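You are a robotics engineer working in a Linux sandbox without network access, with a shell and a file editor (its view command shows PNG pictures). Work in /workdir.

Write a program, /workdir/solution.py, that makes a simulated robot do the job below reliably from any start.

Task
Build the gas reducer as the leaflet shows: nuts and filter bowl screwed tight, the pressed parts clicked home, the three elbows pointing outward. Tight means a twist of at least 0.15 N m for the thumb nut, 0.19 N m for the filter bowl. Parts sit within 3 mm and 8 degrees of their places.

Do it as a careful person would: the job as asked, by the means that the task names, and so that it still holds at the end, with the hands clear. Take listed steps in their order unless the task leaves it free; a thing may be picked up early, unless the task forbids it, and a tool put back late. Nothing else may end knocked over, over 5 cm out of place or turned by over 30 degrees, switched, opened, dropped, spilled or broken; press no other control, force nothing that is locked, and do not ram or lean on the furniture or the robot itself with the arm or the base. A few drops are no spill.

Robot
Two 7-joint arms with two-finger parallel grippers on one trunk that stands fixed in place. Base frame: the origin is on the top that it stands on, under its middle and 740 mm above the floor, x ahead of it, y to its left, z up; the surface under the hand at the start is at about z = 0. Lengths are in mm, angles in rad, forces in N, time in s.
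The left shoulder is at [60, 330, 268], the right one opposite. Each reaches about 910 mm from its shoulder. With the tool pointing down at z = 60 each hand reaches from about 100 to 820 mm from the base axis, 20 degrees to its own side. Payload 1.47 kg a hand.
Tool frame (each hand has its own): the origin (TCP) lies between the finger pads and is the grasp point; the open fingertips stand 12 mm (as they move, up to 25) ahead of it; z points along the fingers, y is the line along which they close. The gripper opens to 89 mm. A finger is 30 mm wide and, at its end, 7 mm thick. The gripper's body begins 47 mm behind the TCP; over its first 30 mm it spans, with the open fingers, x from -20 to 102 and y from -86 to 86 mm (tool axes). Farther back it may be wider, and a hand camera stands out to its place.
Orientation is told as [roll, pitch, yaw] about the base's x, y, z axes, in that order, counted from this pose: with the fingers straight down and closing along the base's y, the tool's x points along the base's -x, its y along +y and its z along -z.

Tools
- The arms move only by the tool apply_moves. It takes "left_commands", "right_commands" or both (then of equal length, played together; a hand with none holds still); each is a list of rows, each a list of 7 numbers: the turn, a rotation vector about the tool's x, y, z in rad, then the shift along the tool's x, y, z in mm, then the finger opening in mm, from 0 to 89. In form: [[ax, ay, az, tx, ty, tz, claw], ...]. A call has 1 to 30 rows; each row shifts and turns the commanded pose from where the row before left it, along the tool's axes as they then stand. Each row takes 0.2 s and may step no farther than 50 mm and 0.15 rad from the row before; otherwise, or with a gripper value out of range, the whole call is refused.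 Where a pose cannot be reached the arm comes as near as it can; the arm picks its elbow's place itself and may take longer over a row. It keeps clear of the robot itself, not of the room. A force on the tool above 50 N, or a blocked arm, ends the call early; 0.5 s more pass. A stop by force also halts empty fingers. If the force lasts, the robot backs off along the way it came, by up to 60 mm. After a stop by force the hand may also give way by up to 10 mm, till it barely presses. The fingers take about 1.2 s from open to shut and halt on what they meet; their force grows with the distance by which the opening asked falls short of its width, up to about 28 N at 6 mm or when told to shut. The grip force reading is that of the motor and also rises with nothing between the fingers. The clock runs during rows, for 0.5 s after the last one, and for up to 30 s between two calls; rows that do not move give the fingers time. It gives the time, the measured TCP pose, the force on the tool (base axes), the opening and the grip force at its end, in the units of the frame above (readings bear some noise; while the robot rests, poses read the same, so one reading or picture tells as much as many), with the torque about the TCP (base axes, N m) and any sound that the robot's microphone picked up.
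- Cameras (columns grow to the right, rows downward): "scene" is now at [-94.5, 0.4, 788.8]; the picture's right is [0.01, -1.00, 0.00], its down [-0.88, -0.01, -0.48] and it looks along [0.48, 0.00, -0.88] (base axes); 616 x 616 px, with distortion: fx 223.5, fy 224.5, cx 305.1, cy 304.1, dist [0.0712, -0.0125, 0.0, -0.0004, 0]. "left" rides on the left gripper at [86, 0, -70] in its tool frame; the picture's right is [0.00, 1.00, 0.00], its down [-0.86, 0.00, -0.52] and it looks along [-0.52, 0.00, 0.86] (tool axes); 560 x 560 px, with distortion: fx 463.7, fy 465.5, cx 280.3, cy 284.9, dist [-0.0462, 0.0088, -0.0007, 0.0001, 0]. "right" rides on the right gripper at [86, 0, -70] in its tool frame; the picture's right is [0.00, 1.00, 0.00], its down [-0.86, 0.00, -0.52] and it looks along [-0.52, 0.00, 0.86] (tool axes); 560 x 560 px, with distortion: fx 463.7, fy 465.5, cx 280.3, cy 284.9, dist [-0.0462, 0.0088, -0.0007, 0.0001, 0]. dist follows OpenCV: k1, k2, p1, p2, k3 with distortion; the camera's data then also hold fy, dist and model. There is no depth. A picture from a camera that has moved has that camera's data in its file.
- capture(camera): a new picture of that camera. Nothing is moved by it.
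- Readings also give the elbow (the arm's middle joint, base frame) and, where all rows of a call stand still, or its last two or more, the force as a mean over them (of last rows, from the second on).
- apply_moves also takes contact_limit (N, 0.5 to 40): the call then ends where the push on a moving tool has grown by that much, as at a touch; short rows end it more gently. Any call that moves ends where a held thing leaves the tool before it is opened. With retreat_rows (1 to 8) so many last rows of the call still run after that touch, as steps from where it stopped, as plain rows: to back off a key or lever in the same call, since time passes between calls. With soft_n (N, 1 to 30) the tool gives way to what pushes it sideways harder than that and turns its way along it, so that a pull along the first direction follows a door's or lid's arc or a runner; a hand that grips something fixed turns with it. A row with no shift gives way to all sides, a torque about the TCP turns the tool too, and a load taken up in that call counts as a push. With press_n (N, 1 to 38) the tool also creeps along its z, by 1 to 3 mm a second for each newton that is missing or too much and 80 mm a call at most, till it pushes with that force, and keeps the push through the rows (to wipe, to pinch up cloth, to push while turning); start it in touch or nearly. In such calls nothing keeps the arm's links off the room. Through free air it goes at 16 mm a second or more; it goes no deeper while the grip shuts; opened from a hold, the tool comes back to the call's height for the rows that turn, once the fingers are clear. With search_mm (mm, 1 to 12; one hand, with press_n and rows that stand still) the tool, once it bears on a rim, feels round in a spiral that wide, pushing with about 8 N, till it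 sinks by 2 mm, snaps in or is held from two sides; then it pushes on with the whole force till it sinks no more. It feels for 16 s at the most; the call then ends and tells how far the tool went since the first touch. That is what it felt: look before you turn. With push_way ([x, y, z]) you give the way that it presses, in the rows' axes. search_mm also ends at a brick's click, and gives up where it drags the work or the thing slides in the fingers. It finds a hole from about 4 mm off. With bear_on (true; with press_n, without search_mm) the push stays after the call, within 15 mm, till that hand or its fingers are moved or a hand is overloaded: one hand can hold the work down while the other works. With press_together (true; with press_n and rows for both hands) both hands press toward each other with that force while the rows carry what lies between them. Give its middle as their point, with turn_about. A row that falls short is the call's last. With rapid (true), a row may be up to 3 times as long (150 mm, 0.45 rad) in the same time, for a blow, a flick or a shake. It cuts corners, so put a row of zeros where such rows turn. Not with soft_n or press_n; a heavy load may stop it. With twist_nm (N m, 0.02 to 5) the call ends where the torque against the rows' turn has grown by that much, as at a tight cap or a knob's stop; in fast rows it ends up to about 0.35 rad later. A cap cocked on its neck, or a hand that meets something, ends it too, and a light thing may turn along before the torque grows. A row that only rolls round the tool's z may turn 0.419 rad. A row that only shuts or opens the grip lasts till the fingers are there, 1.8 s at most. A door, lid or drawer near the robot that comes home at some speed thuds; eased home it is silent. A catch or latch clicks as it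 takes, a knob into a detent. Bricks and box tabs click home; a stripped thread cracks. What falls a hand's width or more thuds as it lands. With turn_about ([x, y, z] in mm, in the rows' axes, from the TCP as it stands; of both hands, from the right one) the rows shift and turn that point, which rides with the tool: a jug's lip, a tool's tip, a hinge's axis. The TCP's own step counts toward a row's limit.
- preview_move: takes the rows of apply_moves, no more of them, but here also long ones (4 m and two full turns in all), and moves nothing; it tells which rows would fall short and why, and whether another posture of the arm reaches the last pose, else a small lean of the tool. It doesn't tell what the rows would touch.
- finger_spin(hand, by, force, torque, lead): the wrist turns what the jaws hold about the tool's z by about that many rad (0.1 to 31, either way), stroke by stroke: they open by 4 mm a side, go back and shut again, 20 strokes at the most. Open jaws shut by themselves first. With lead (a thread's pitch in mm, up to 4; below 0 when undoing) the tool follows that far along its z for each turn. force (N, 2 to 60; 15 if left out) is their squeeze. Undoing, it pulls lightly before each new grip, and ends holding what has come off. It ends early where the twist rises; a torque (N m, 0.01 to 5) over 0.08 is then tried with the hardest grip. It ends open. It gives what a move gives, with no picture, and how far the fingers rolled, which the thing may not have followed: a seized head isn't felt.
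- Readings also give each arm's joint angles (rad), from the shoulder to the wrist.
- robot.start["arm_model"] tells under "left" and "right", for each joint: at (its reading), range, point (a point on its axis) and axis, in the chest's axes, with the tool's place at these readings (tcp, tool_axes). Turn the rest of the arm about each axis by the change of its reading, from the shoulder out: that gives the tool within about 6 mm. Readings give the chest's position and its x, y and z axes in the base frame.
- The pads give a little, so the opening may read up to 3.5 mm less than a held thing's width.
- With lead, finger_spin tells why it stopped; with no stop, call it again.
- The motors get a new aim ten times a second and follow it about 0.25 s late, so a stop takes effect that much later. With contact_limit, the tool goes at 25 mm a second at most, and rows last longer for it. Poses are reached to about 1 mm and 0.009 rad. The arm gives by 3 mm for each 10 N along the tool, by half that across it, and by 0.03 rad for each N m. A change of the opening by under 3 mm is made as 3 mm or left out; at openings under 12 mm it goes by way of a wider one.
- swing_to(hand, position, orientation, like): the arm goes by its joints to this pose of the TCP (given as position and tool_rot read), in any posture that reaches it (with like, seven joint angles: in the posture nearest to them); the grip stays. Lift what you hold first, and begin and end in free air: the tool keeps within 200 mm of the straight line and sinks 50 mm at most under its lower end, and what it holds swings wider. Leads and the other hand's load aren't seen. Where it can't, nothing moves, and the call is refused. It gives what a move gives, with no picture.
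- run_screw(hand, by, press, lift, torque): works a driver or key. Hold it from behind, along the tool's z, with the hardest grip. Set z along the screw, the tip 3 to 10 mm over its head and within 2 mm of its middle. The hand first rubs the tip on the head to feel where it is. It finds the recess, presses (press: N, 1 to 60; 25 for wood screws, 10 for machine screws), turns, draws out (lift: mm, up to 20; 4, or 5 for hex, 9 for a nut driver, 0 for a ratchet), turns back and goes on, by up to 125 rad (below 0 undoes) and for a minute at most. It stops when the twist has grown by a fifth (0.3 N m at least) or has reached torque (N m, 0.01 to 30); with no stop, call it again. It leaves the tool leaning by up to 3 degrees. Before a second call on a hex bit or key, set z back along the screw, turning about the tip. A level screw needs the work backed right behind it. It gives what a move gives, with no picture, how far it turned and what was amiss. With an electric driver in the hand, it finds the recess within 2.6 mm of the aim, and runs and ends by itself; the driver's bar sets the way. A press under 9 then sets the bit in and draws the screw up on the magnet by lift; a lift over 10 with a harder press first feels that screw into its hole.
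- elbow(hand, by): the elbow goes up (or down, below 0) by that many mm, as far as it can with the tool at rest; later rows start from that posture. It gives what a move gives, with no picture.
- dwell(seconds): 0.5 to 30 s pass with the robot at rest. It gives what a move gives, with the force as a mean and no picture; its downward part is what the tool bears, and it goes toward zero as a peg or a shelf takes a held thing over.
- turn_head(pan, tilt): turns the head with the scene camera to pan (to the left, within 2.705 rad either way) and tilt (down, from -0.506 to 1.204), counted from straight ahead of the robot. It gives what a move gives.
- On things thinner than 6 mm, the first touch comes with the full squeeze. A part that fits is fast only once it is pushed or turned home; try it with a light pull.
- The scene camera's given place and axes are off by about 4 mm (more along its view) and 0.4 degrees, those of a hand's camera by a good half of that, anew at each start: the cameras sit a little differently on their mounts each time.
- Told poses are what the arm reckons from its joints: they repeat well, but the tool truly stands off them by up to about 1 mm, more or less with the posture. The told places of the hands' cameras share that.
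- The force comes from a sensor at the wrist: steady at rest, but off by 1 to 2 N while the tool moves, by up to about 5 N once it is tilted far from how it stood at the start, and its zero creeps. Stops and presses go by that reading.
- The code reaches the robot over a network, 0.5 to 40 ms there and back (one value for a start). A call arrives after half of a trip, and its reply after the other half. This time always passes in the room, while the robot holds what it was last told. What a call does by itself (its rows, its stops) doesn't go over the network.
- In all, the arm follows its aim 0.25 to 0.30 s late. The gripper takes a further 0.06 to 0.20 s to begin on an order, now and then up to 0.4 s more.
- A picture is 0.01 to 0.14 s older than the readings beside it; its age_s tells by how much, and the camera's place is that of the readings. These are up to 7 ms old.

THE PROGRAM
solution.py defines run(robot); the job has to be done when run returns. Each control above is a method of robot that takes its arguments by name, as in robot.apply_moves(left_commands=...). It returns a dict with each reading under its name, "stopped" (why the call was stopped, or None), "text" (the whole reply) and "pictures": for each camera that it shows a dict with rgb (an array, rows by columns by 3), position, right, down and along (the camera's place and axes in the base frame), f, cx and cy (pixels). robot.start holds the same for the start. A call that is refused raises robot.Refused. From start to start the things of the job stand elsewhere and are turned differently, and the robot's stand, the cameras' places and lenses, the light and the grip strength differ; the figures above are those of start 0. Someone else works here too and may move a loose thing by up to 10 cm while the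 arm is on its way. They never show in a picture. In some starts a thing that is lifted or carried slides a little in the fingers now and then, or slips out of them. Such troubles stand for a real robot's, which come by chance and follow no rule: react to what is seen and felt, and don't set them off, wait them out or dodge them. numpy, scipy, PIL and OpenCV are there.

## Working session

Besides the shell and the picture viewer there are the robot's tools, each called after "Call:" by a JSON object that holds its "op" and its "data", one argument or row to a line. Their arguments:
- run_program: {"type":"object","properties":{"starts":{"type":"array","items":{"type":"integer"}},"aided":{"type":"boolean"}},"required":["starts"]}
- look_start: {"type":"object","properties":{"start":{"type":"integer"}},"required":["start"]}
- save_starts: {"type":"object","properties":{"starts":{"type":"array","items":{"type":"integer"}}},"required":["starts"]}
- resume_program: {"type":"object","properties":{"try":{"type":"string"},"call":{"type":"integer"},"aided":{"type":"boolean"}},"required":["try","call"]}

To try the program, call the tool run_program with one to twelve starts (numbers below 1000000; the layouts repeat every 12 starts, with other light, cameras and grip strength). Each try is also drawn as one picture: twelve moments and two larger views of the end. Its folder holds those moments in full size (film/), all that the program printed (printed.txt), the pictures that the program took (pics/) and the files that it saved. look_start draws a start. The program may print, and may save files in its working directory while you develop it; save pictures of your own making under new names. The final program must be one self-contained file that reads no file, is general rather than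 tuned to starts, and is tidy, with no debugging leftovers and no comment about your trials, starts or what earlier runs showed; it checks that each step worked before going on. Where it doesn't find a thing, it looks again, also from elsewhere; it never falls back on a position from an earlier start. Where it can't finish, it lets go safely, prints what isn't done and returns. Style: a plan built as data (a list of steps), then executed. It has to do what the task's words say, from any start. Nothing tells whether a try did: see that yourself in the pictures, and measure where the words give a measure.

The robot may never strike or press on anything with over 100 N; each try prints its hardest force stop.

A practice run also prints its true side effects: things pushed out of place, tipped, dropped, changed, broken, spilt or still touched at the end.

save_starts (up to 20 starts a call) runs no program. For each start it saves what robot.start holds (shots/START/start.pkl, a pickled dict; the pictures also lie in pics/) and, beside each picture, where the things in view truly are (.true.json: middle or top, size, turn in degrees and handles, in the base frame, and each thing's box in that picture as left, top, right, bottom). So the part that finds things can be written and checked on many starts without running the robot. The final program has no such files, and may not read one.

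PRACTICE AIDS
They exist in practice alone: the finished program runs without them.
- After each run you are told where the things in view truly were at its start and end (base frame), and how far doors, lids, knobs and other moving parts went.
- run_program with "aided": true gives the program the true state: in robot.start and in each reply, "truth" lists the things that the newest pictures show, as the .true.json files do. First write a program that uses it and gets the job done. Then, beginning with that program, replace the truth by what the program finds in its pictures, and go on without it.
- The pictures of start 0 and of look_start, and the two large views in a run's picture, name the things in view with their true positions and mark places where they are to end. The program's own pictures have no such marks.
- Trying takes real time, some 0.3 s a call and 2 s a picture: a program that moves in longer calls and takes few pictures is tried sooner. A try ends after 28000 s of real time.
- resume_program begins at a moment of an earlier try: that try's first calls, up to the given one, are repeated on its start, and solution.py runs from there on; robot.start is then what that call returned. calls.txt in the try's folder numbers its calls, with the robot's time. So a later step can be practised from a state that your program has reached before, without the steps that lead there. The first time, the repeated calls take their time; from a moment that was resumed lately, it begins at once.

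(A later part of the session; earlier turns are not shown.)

```bash
cd /workdir && cat dev/src/60_job.py
```

```text
# ---------------------------------------------------------------- handling parts

TILTS = (0.0, 0.3, -0.3, 0.45, -0.45, 0.6, -0.6, 0.8, 0.95, 1.08)
SLACK = 5.0  # by how much the fingers open to let go


@dataclass
class Grasp:
    tool: Pose
    pinch: Pinch
    tilt: float
    opening: float = 0.0

    @property
    def hover(self):
        return self.tool.raised(max(45.0, TRAVEL_HEIGHT + 3 - lowest(placed(hand_balls(round(self.opening)), self.tool))))


def grasp_at(pose, pinch, yaw, tilt):
    """The grasp whose pads reach down past the pinch's middle with their end or, if tilted, with a corner."""
    middle = pose(pinch.middle)
    depth = min(pinch.depth * (1 if abs(pose.axis[2]) > 0.9 else 1.2), middle[2] - 1.6)
    from_side = min(15.0, depth / 2 / max(abs(np.sin(tilt)), 1e-6))
    from_end = (depth - from_side * abs(np.sin(tilt))) / np.cos(tilt)
    R = attitude(yaw, tilt)
    on_pad = vec((from_side - 15) * np.sign(tilt), 0, tip_reach(pinch.width) - from_end)
    return Grasp(Pose(middle - R @ on_pad, R), pinch, tilt)


def grasps(kind, pose, tilts=TILTS):
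    for pinch in kind.pinches:
        if pinch.way is None and abs(pose.axis[2]) > 0.95:
            ways = yaws(24)
        else:
            way = unit(pose.R @ pinch.way if pinch.way else np.cross(pose.axis, EZ))
            ways = yaws(2) + heading(way) - np.pi / 2 if abs(way[2]) < 0.45 else ()
        for yaw, tilt in itertools.product(ways, tilts):
            yield grasp_at(pose, pinch, yaw, tilt)


def squared(held, pinch):
    """The part's pose in the hand once the pads have closed on it."""
    way = held.R @ pinch.way if pinch.way else EY - held.axis * held.axis[1]
    middle = held(pinch.middle)
    return held.turned(rotvec(swing(way, EY * np.sign(way[1]))), middle).shifted(-EY * middle[1])


@dataclass
class Move:
    arm: Arm
    grasp: Grasp
    goal: Pose  # of the part
    rise: float  # from how far above the goal it comes straight down
    path: list = None


class Job(Bench):
    def options(self, part, goals, rise, tilts, things):
        """Moves of the part to one of the goals that have room and reach at both ends, the handiest first."""
        kind, ends, options = part.kind, {}, []
        for grasp in grasps(kind, part.pose, tilts):
            width = grasp.pinch.width
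            for opening in (width + 14, width + 8):
                grasp.opening = opening
                balls = placed(hand_balls(round(opening)), *(grasp.tool.raised(up) for up in (0, 12, 30, 60)))
                room = clearance(balls, things, 7)
                if room > 4:
                    break
            if room < 1.5 or lowest(balls[balls[:, 3] > 8]) < 6 or clearance(balls, [part.thing], 1) < 0.5:
                continue
            in_part = squared(grasp.tool.inv @ part.pose, grasp.pinch).inv
            price = 4 / room + (opening < width + 10) * 0.5 + kind.pinches.index(grasp.pinch)
            prices = [price + self.effort(arm, grasp.tool) + (arm not in self.busy) * 0.6 for arm in self.arms]
            for goal in goals:
                tool = goal @ in_part
                lean = angle_between(tool.axis, -EZ)
                if lean > 1.0:
                    continue
                key = (*tool.p.round(), *tool.R[:, 1:].ravel().round(2), width)
                if key not in ends:
                    balls = placed(np.r_[hand_balls(round(width)), hand_balls(round(width + SLACK))], tool)
                    room = min(clearance(balls[balls[:, 3] < 8], things, 5), lowest(balls[balls[:, 3] > 8]) - 5,
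                               clearance(balls[balls[:, 3] > 8], things, 10) - 5)
                    ends[key] = room, [self.effort(arm, tool) for arm in self.arms]
                room, efforts = ends[key]
                if room > 1.0:
                    price = 6 / room + 4 * (grasp.tilt ** 2 + 1.5 * lean ** 2) + 1.5 * (lean > 0.1)
                    price += norm(rotvec(tool.R @ grasp.tool.R.T)) / 5
                    options += [(price + a + b, Move(arm, grasp, goal, rise), tool, key)
                                for arm, a, b in zip(self.arms, prices, efforts)]
        known = {}
        for _, move, tool, key in sorted(options, key=first):
            for name, poses in ((id(move.grasp), (move.grasp.tool, move.grasp.hover)), (key, (tool, tool.raised(rise)))):
                if (move.arm, name) not in known:
                    known[move.arm, name] = all(move.arm.chain.reaches(pose, things) for pose in poses)
                if not known[move.arm, name]:
                    break
            else:
                yield move, tool

    def choose(self, part, goals, rise, tilts=TILTS):
        """The handiest move whose whole path is open."""
        things, failed = self.things(without=part), []
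        for move, tool in self.options(part, goals, rise, tilts, things):
            arm, grasp = move.arm, move.grasp
            if len(failed) > 24:
                break
            if sum(other is arm and norm(rotvec(R.T @ grasp.tool.R)) < 0.28 for other, R in failed) >= 2:
                continue
            failed.append((arm, grasp.tool.R))
            loaded = np.r_[hand_balls(round(grasp.pinch.width)), placed(part.kind.shape.balls, tool.inv @ move.goal)]
            for there, down, q in itertools.islice(arm.routes(grasp.hover, self.things(), (grasp.tool, grasp.hover)), 1):
                for back, home, _ in itertools.islice(arm.routes(tool.raised(rise), things, [tool], (grasp.hover, q), loaded), 1):
                    self.use(arm)
                    if arm.permits(there, down[:len(down) // 2], down[len(down) // 2:], back, home):
                        move.path = there
                        dbg('move', arm.side, 'yaw', round(grasp.tool.yaw, 2), 'tilt', grasp.tilt, 'open', grasp.opening, 'to', move.goal.p, 'yaw', round(tool.yaw, 2), 'tries', len(failed))
                        return move
        return None

    def pick(self, part, move):
        arm, grasp, kind = move.arm, move.grasp, part.kind
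        arm.claw = grasp.opening
        arm.travel(move.path, rest=3)
        above, others = arm.look(), self.things(without=part)
        seen = refit(kind, part.pose, [above], (12, 8, 5, 3, 2), others)
        worth, shown = self.scan(above).worth(kind.shape, seen.pose)
        dbg('hover', seen.pose.p - part.pose.p, round(seen.score, 2), round(worth / max(shown, 1), 2))
        if seen.score < 0.3 or worth < 0.25 * shown or norm(seen.pose.p - part.pose.p) > 6:
            raise Trouble(f"the {kind.name} is no longer where it was")
        rocking = 0.003 if part.pose.axis[2] > 0.99 else 0.08
        pose = refit(kind, seen.pose, [above, part.view], (5, 3, 2), others, rocking).pose
        pose = refit(kind, pose, [above], (3, 2), others).pose
        tool = min((other.tool for other in grasps(kind, pose, [grasp.tilt]) if other.pinch is grasp.pinch),
                   key=lambda tool: norm(tool.R - grasp.tool.R), default=grasp.tool)
        arm.line(Pose((*tool.p[:2], arm.pose.p[2] - 10), tool.R))
        if arm.line(tool, rest=3, contact_limit=6)["stopped"]:
            arm.line(grasp.hover)
            raise Trouble(f"the fingers met something over the {kind.name}")
        spin = 0.05 if kind.folds or rocking > 0.01 else 0
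        between = fit(kind.shape, pose, [above, arm.look()], (3, 3, 1.5, rocking, rocking, spin), (5, 3, 2, 2), others)
        dbg('between', between.pose(kind.shape.middle), 'vs hover', between.pose(kind.shape.middle) - pose(kind.shape.middle), round(between.score, 2), 'up', between.pose.R[2], 'off', arm.pose.p - tool.p)
        held = squared(arm.pose.inv @ between.pose, grasp.pinch)
        arm.grip(grasp.pinch.width - 8)
        if abs(arm.width - grasp.pinch.width + 0.8) > 2.8:
            arm.grip(grasp.opening)
            arm.line(grasp.hover)
            raise Trouble(f"the fingers did not close on the {kind.name} as they should")
        self.loose.remove(part)
        arm.load = Part(kind, held)
        self.carry(arm, straight(arm.pose, arm.pose.raised(grasp.hover.p[2] - arm.pose.p[2]), step=20), rest=0)

    def carry(self, arm, path, rest=3):
        width = arm.width
        try:
            arm.travel(path, rest)
        finally:
            if arm.width < width - 3:
                arm.load = None
        if not arm.load:
            raise Trouble("the part slipped out of the fingers")

    def bring(self, arm, goal, rise):
        """Carries the held part to rise above the goal and sees how it sits in the fingers there."""
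        tool = goal @ arm.load.pose.inv
        path = arm.route(tool.raised(rise), self.things(), [tool])
        if not path:
            raise Trouble(f"there is no way for the {arm.load.kind.name} to its place")
        self.carry(arm, path)
        return self.check_hold(arm)

    def check_hold(self, arm):
        view, load = arm.look(), arm.load
        shape, pose = load.kind.shape, arm.pose @ load.pose
        sight = unit(pose(shape.middle) - view.pose.p)
        across = unit(np.cross(arm.pose.R[:, 1], sight))
        axes = np.c_[across, np.cross(sight, across), sight]
        found = fit(shape, pose, [view], (1.5, 1.5, 0.05, 0.004, 0.015, 0.004), (7, 4, 3, 2), axes=axes)
        free = fit(shape, found.pose, [view], (3, 3, 3, 0.02, 0.1, 0.02), (4, 3, 2), axes=axes)
        for f in found, free: dbg('hold', (f.pose(shape.middle) - pose(shape.middle)) @ axes, rotvec(f.pose.R @ pose.R.T) @ axes * 57.3, round(f.score, 2))
        load.pose = arm.pose.inv @ found.pose
        return view

    def sight_body(self, arm, view):
        """Corrects the body's place as this camera sees it from here."""
        others = self.assembly() + ([(arm.load.kind.shape, arm.pose @ arm.load.pose)] if arm.load else [])
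        found = fit(BODY, self.body, [view], (2, 2, 2, 0, 0, 0.01), (8, 5, 3, 2), others)
        dbg('body', found.pose.p, round(found.pose.yaw, 4), round(found.score, 2), round(found.shown))
        if found.score > 0.35 and found.shown > 400:
            self.fixtures[BODY] = found.pose

    def let_go(self, arm, rise=50.0):
        pose = arm.pose @ arm.load.pose
        arm.grip(arm.width + SLACK)
        arm.load = None
        arm.send(arm.rows(through([arm.pose, arm.pose.raised(10), arm.pose.raised(rise)], step=20)) + arm.still(2))
        return pose

    def free_spots(self, part):
        """Places on the table with room round them, the roomiest near the body first."""
        things, spots = self.things(without=part), []
        for x, y in itertools.product(range(200, 481, 35), range(-450, 451, 35)):
            spot = vec(x, y + self.body.p[1], 0)
            room = clearance(np.array([(*spot[:2], 8, 0)]), things, 130)
            reach = [norm(spot - arm.chain.foot) for arm in self.arms]
            if room > part.kind.shape.radius + 22 and cv2.pointPolygonTest(self.outline, tuple(spot[:2]), True) > 90:
                spots.append((min(abs(r - 450) for r in reach) / 3 + max(0, max(reach) - 680) / 3 - room, spot))
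        chosen = []
        for _, spot in sorted(spots, key=first):
            if all(norm(spot - other) > 90 for other in chosen):
                chosen.append(spot)
        return chosen[:4]

    def set_down(self, arm, goal):
        kind = arm.load.kind
        tool = goal @ arm.load.pose.inv
        arm.line(Pose((*tool.p[:2], arm.pose.p[2]), tool.R))
        arm.line(tool.raised(-2), contact_limit=3)
        pose = self.let_go(arm, 65)
        self.loose.append(Part(kind, pose, {kind: 1.0}))

    def restage(self, part, step):
        """Puts the part where, and as, it can be taken for its step; failing that, at least more upright."""
        kind, things = part.kind, self.things(without=part)
        now = swing(part.pose.R[2], EZ)
        better = [rest for rest in kind.rests[:3] if rest[2, 2] > now[2, 2] + 0.5]
        for final, rests in ((True, [now] + better), (False, better)):
            for spot, rest in itertools.product(self.free_spots(part), rests):
                count = 1 if abs(rest[2, 2]) > 0.95 and not kind.folds else 8
                goals = [kind.shape.resting(turn(EZ * yaw) @ rest, spot) for yaw in yaws(count)]
                if final:
                    goals = [goal for goal in goals if any(self.options(Part(kind, goal), *self.aims(step, goal), things))]
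                if count == 1:
                    goals = [goal.turned(EZ * yaw, spot) for goal in goals for yaw in yaws(12)]
                move = goals and self.choose(part, goals, TRAVEL_HEIGHT + 3)
                if move:
                    self.pick(part, move)
                    self.bring(move.arm, move.goal, move.rise)
                    return self.set_down(move.arm, move.goal)
        raise Trouble(f"the {kind.name} cannot be gripped where it lies")

    def aims(self, step, pose):
        """The poses in which a part that now lies like this may be let go, the rise over them and the tilts."""
        kind, standing = step.kind, pose.axis[2] > 0.9
        if kind.folds and (standing or not step.finish):
            turns = yaws(kind.folds)
        else:
            turns = yaws(24) if standing else yaws(16)
        height = step.seat
        if kind is PIN or kind is not BOWL and not standing:
            height = step.mouth - 2.5
        goals = [self.body @ flat_pose(*step.place, height, step.yaw + yaw) for yaw in turns]
        return goals, step.mouth - height + 18, (0.0,) if kind in (NUT, COVER, CAP) else TILTS

    def insert(self, step, move):
        """Brings the held part over its place and lowers it till it rests or the fingers have no more room."""
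        arm = move.arm
        wanted = self.body.inv @ move.goal
        self.sight_body(arm, self.bring(arm, move.goal, move.rise))
        tool = self.body @ wanted @ arm.load.pose.inv
        hand, things = np.r_[hand_balls(round(arm.width)), hand_balls(round(arm.width + SLACK))], self.things()
        sink = 0.0
        while sink < wanted.p[2] - step.seat + 2 and clearance(placed(hand, tool.raised(-sink - 0.5)), things, 2) > 1.2:
            sink += 0.5
        over = tool.raised(step.mouth - wanted.p[2] + 3)
        arm.line(over, step=10, rest=1)
        arm.settle(over)
        dbg('over', arm.pose.p - over.p, rotvec(arm.pose.R @ over.R.T) * 57.3, 'aim', round(wanted.p[2] - sink - step.seat, 1))
        arm.line(tool.raised(-sink), step=2.5, rest=2, contact_limit=3)
        there = self.body.inv @ arm.pose @ arm.load.pose
        dbg('inserted', there.p - step.home.p, arm.force, arm.reply['stopped'])

    def examine(self, arm, step, pose):
        """The fit, in the body's frame, of the part that should stand at its place in about this pose."""
        view, shape = arm.look(), step.kind.shape
        self.built[step] = pose
        self.sight_body(arm, view)
        del self.built[step]
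        others = [(BODY, self.body), *self.assembly()]
        fits = [fit(shape, self.body @ flat_pose(*step.place, height, pose.yaw), [view],
                    (0.15, 0.15, 2, 0.01, 0.01, 0.1 * bool(step.kind.folds)), (5, 3, 2), others)
                for height in np.arange(step.seat, min(step.mouth, step.seat + 9) + 1, 2.5)]
        found = max(fits, key=lambda found: found.score)
        worth, shown = Scan(view, self.outline, [], others).worth(shape, found.pose)
        found.pose = self.body.inv @ found.pose
        self.built[step] = found.pose
        dbg('examine', found.pose.p - step.home.p, found.pose.axis[:2] * 57.3, 'yaw', round(wrap(found.pose.yaw - step.yaw) * 57.3, 1), round(found.score, 2), round(worth / max(shown, 1), 2))
        return found

    def regrip(self, step):
        """Takes a part that stands loose in its place from straight above."""
        pose = self.built.pop(step)
        upright = flat_pose(*step.place, pose.p[2], pose.yaw if step.kind.folds else step.yaw)
        home = flat_pose(*step.place, pose.p[2], step.yaw)
        things, options = self.things(), []
        self.built[step] = pose
        for grasp in grasps(step.kind, upright, [0.0]):
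            grasp.opening = grasp.pinch.width + 9
            start, end = self.body @ grasp.tool, self.body @ home @ upright.inv @ grasp.tool
            sweep = [start, *straight(start, end), end.raised(step.seat - pose.p[2])]
            room = clearance(placed(hand_balls(round(grasp.opening)), *sweep), things, 6)
            if room > 0.8 and grasp.pinch is step.kind.pinches[0]:
                options += [(4 / room + self.effort(arm, start) + self.effort(arm, end) + (arm not in self.busy)
                             + abs(wrap(start.yaw - arm.pose.yaw)) / 5, arm, grasp, sweep) for arm in self.arms]
        for _, arm, grasp, sweep in sorted(options, key=first)[:16]:
            if arm.chain.reaches(sweep[0], things) and self.go(arm, sweep[0].raised(42), sweep):
                break
        else:
            raise Trouble(f"the {step.kind.name} cannot be reached from above")
        arm.grip(grasp.opening)
        self.sight_body(arm, arm.look())
        tool = self.body @ grasp.tool
        arm.line(tool.raised(25))
        arm.line(tool, rest=1, contact_limit=5)
        arm.settle(tool)
        arm.grip(grasp.pinch.width - 8)
        del self.built[step]
        arm.load = Part(step.kind, grasp.tool.inv @ upright)
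        if step.kind.folds:
            arm.line(self.body @ home @ arm.load.pose.inv, rest=1)
        return arm

    def press(self, arm, step):
        for force in (10, 20, 30, 38):
            reply = arm.send(arm.still(6), press_n=force)
            dbg('pressed', force, (self.body.inv @ arm.pose @ arm.load.pose).p - step.home.p, arm.force)
            if 'click' in reply['text']:
                break

    def screw(self, arm, step):
        for _ in range(3):
            reply = arm.note(self.robot.finger_spin(hand=arm.side, by=25, force=20, torque=step.torque * 1.5, lead=2))
            dbg('spun', (self.body.inv @ arm.pose @ arm.load.pose).p - step.home.p, arm.force, {k: v for k, v in reply.items() if not k.startswith(('left', 'right', 'text', 'chest', 'head'))})
            if reply['stopped'] or 'twist' in reply['text']:
                break

    def build(self, step):
        near = self.body(step.home.p)
        for _ in range(4):
            part = self.find(step.kind, near)
            move = self.choose(part, *self.aims(step, part.pose))
            if move:
                break
            self.restage(part, step)
            near = self.loose[-1].middle
        else:
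            raise Trouble(f"no grip was found for the {step.kind.name}")
        self.pick(part, move)
        self.insert(step, move)
        arm = move.arm
        if step.finish and move.grasp.tilt:
            self.examine(arm, step, self.body.inv @ self.let_go(arm))
            arm = self.regrip(step)
        if step.finish:
            getattr(self, step.finish)(arm, step)
        self.examine(arm, step, self.body.inv @ self.let_go(arm))

    def prepare(self):
        self.find_fixtures()
        for arm in self.arms:
            self.calibrate(arm)

        def all_found():
            kinds = [part.kind for part in self.loose if part.whole]
            return all(kinds.count(kind) >= sum(step.kind is kind for step in PLAN) for kind in KINDS)
        self.survey(self.body((-60, 0, 0)), all_found)


def run(robot):
    job = Job(robot)
    job.prepare()
    for step in PLAN:
        for _ in range(2):
            try:
                dbg('=====', step.kind.name)
                job.build(step)
                break
            except Trouble as trouble:
                print(trouble)
                if any(arm.load for arm in job.arms): return
```

```bash
cd /workdir && timeout 500 python3 dev/testscan.py x 13 3 4 6 7 9 10 11 2>&1 | tail -40; cat dev/build.sh
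```

```text
13 0.76 0.99 [340.67 201.5    0.  ] 0.01 [261.75 -48.49   0.  ] [524.94 200.19   0.  ] -0.06 0.94 1.5 []
3 0.7 0.98 [343.88 103.19   0.  ] -0.0 [ 262.62 -144.73    0.  ] [522.31  71.02   0.  ] 0.03 0.98 1.4 []
4 0.76 0.98 [336.44 209.12   0.  ] 0.01 [257.43 -40.63   0.  ] [492.07 231.12   0.  ] -0.03 0.94 1.4 [([595.0, 218.0, 133.0], [420.0, 193.0, 265.0], -92.0)]
6 0.79 0.93 [345.83  -0.94   0.  ] -0.0 [ 265.34 -250.22    0.  ] [542.51 -56.53   0.  ] 0.02 0.92 1.4 []
7 0.75 0.98 [342.03  99.42   0.  ] 0.0 [ 262.2  -149.64    0.  ] [519.23  84.34   0.  ] 0.04 0.97 1.4 []
9 0.71 0.97 [347.87 106.38   0.  ] 0.0 [ 259.93 -147.39    0.  ] [518.56  84.56   0.  ] 0.0 0.98 1.4 []
10 0.73 0.95 [346.16 -49.96   0.  ] 0.01 [ 281.44 -308.93    0.  ] [541.55 -98.16   0.  ] -0.02 0.92 1.4 []
11 0.72 0.98 [351.63  98.87   0.  ] 0.01 [ 272.16 -151.27    0.  ] [548.81  47.07   0.  ] -0.01 0.88 1.4 []
Traceback (most recent call last):
  File "/workdir/dev/testscan.py", line 32, in <module>
    mont(ims[:28],7,f'/tmp/{sys.argv[1]}.png');print(len(ims))
    ~~~~^^^^^^^^^^^^^^^^^^^^^^^^^^^^^^^^^^^^^^
  File "<string>", line 25, in mont
ValueError: max() iterable argument is empty
#!/bin/bash
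# build.sh [experiment.py]: development build with the logging harness
cd /workdir; cat dev/src/*.py $1 dev/harness.py > solution.py; python3 -m py_compile solution.py
```

```bash
cd /workdir && dev/build.sh && echo ok
```

```text
ok
```

Call:
{"op": "run_program", "data": {
  "starts": [0,1],
  "aided": true
}}

```text
start 0: the program ran to its end; ended at 1766 s after 657 calls; force stops 1, the hardest at 52 N; side effects: none; picture: runs/009_start0/film.png
truly, at the start (base frame, mm): valve lever middle [279.0, 156.0, 4.0], turned 0.0 degrees; diaphragm middle [293.0, 343.0, 11.0], turned -23.0 degrees; main spring middle [122.0, 28.0, 15.0], turned 141.0 degrees; spring seat middle [405.0, 202.0, 7.0], turned 21.0 degrees; reducer cover middle [482.0, 302.0, 27.0], turned 124.0 degrees; filter element middle [466.0, -63.0, 13.0], turned -42.0 degrees; ring magnet middle [277.0, 230.0, 5.0], turned -80.0 degrees; thumb nut middle [482.0, -165.0, 7.0], turned -111.0 degrees; thumb nut middle [194.0, -399.0, 7.0], turned 75.0 degrees; thumb nut middle [147.0, -79.0, 7.0], turned -150.0 degrees; thumb nut middle [363.0, -329.0, 7.0], turned 129.0 degrees; adjuster cap middle [427.0, -161.0, 7.0], turned -120.0 degrees; filter bowl middle [202.0, 18.0, 19.0], turned 166.0 degrees; water elbow middle [475.0, -340.0, 9.0], turned 113.0 degrees; water elbow middle [378.0, -392.0, 9.0], turned 137.0 degrees; gas elbow middle [402.0, -248.0, 8.0], turned 23.0 degrees
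truly, at the end (base frame, mm): valve lever middle [344.0, 1.0, 45.0], turned -90.0 degrees; diaphragm middle [293.0, 343.0, 11.0], turned -23.0 degrees; main spring middle [122.0, 28.0, 15.0], turned 141.0 degrees; spring seat middle [405.0, 202.0, 7.0], turned 21.0 degrees; reducer cover middle [482.0, 302.0, 27.0], turned 124.0 degrees; thumb nut middle [384.0, 39.0, 73.0], turned -112.0 degrees; thumb nut middle [384.0, -39.0, 73.0], turned 37.0 degrees; thumb nut middle [306.0, -39.0, 73.0], turned -157.0 degrees; thumb nut middle [306.0, 39.0, 73.0], turned 130.0 degrees; adjuster cap middle [346.0, 6.0, 56.0], turned -125.0 degrees; filter bowl middle [345.0, 88.0, 57.0], turned 19.0 degrees; water elbow middle [368.0, -90.0, 50.0], turned -88.0 degrees; water elbow middle [323.0, -90.0, 50.0], turned -89.0 degrees; gas elbow middle [278.0, 9.0, 50.0], turned 152.0 degrees; temperature sensor middle [499.0, 0.0, 8.0], turned -66.0 degrees; inlet bung middle [173.0, -234.0, 9.0], turned 137.0 degrees
the inlet bung cannot be gripped where it lies
the inlet bung cannot be gripped where it lies
the valve pin cannot be gripped where it lies
the valve pin cannot be gripped where it lies
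the fingers did not close on the valve lever as they should
the right arm finds no way to its side
the right arm finds no way to its side
the right arm finds no way to its side
the right arm finds no way to its side
the right arm finds no way to its side
the right arm finds no way to its side
the right arm finds no way to its side
the right arm finds no way to its side
the right arm finds no way to its side
the gas elbow cannot be reached from above
no gas elbow is to be seen
real 1885s, in calls 1614s, pictures 134

start 1: the program ran to its end; ended at 148 s after 75 calls; force stops 0; side effects: red bung is still touched; picture: runs/009_start1/film.png
truly, at the start (base frame, mm): valve pin middle [366.0, 371.0, 7.0], turned -64.0 degrees; valve lever middle [242.0, 648.0, 4.0], turned 41.0 degrees; diaphragm middle [392.0, 482.0, 11.0], turned 158.0 degrees; main spring middle [348.0, 571.0, 15.0], turned 10.0 degrees; spring seat middle [472.0, 268.0, 7.0], turned -164.0 degrees; reducer cover middle [257.0, 421.0, 27.0], turned -173.0 degrees; filter element middle [467.0, 200.0, 13.0], turned -158.0 degrees; ring magnet middle [469.0, 312.0, 5.0], turned -173.0 degrees; thumb nut middle [463.0, 42.0, 7.0], turned -22.0 degrees; thumb nut middle [478.0, -144.0, 7.0], turned -14.0 degrees; thumb nut middle [368.0, -21.0, 7.0], turned -154.0 degrees; adjuster cap middle [347.0, -214.0, 7.0], turned -1.0 degrees; filter bowl middle [446.0, 382.0, 19.0], turned 83.0 degrees; water elbow middle [153.0, 38.0, 9.0], turned 75.0 degrees; water elbow middle [359.0, -173.0, 9.0], turned -71.0 degrees; gas elbow middle [174.0, -197.0, 8.0], turned -6.0 degrees
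truly, at the end (base frame, mm): valve lever middle [242.0, 648.0, 4.0], turned 41.0 degrees; diaphragm middle [392.0, 482.0, 11.0], turned 158.0 degrees; main spring middle [348.0, 571.0, 15.0], turned 10.0 degrees; reducer cover middle [257.0, 421.0, 27.0], turned -173.0 degrees; thumb nut middle [463.0, 42.0, 7.0], turned -22.0 degrees; thumb nut middle [478.0, -144.0, 7.0], turned -14.0 degrees; thumb nut middle [368.0, -21.0, 7.0], turned -154.0 degrees; adjuster cap middle [347.0, -214.0, 7.0], turned -1.0 degrees; filter bowl middle [446.0, 382.0, 19.0], turned 83.0 degrees; water elbow middle [153.0, 38.0, 9.0], turned 75.0 degrees; water elbow middle [359.0, -173.0, 9.0], turned -71.0 degrees; gas elbow middle [174.0, -197.0, 8.0], turned -6.0 degrees; temperature sensor middle [362.0, 43.0, 8.0], turned -31.0 degrees; inlet bung middle [133.0, 237.0, 72.0], turned -132.0 degrees; parts plate middle [265.0, -50.0, 7.0], turned -90.0 degrees
there is no way for the inlet bung to its place
real 157s, in calls 125s, pictures 17
```

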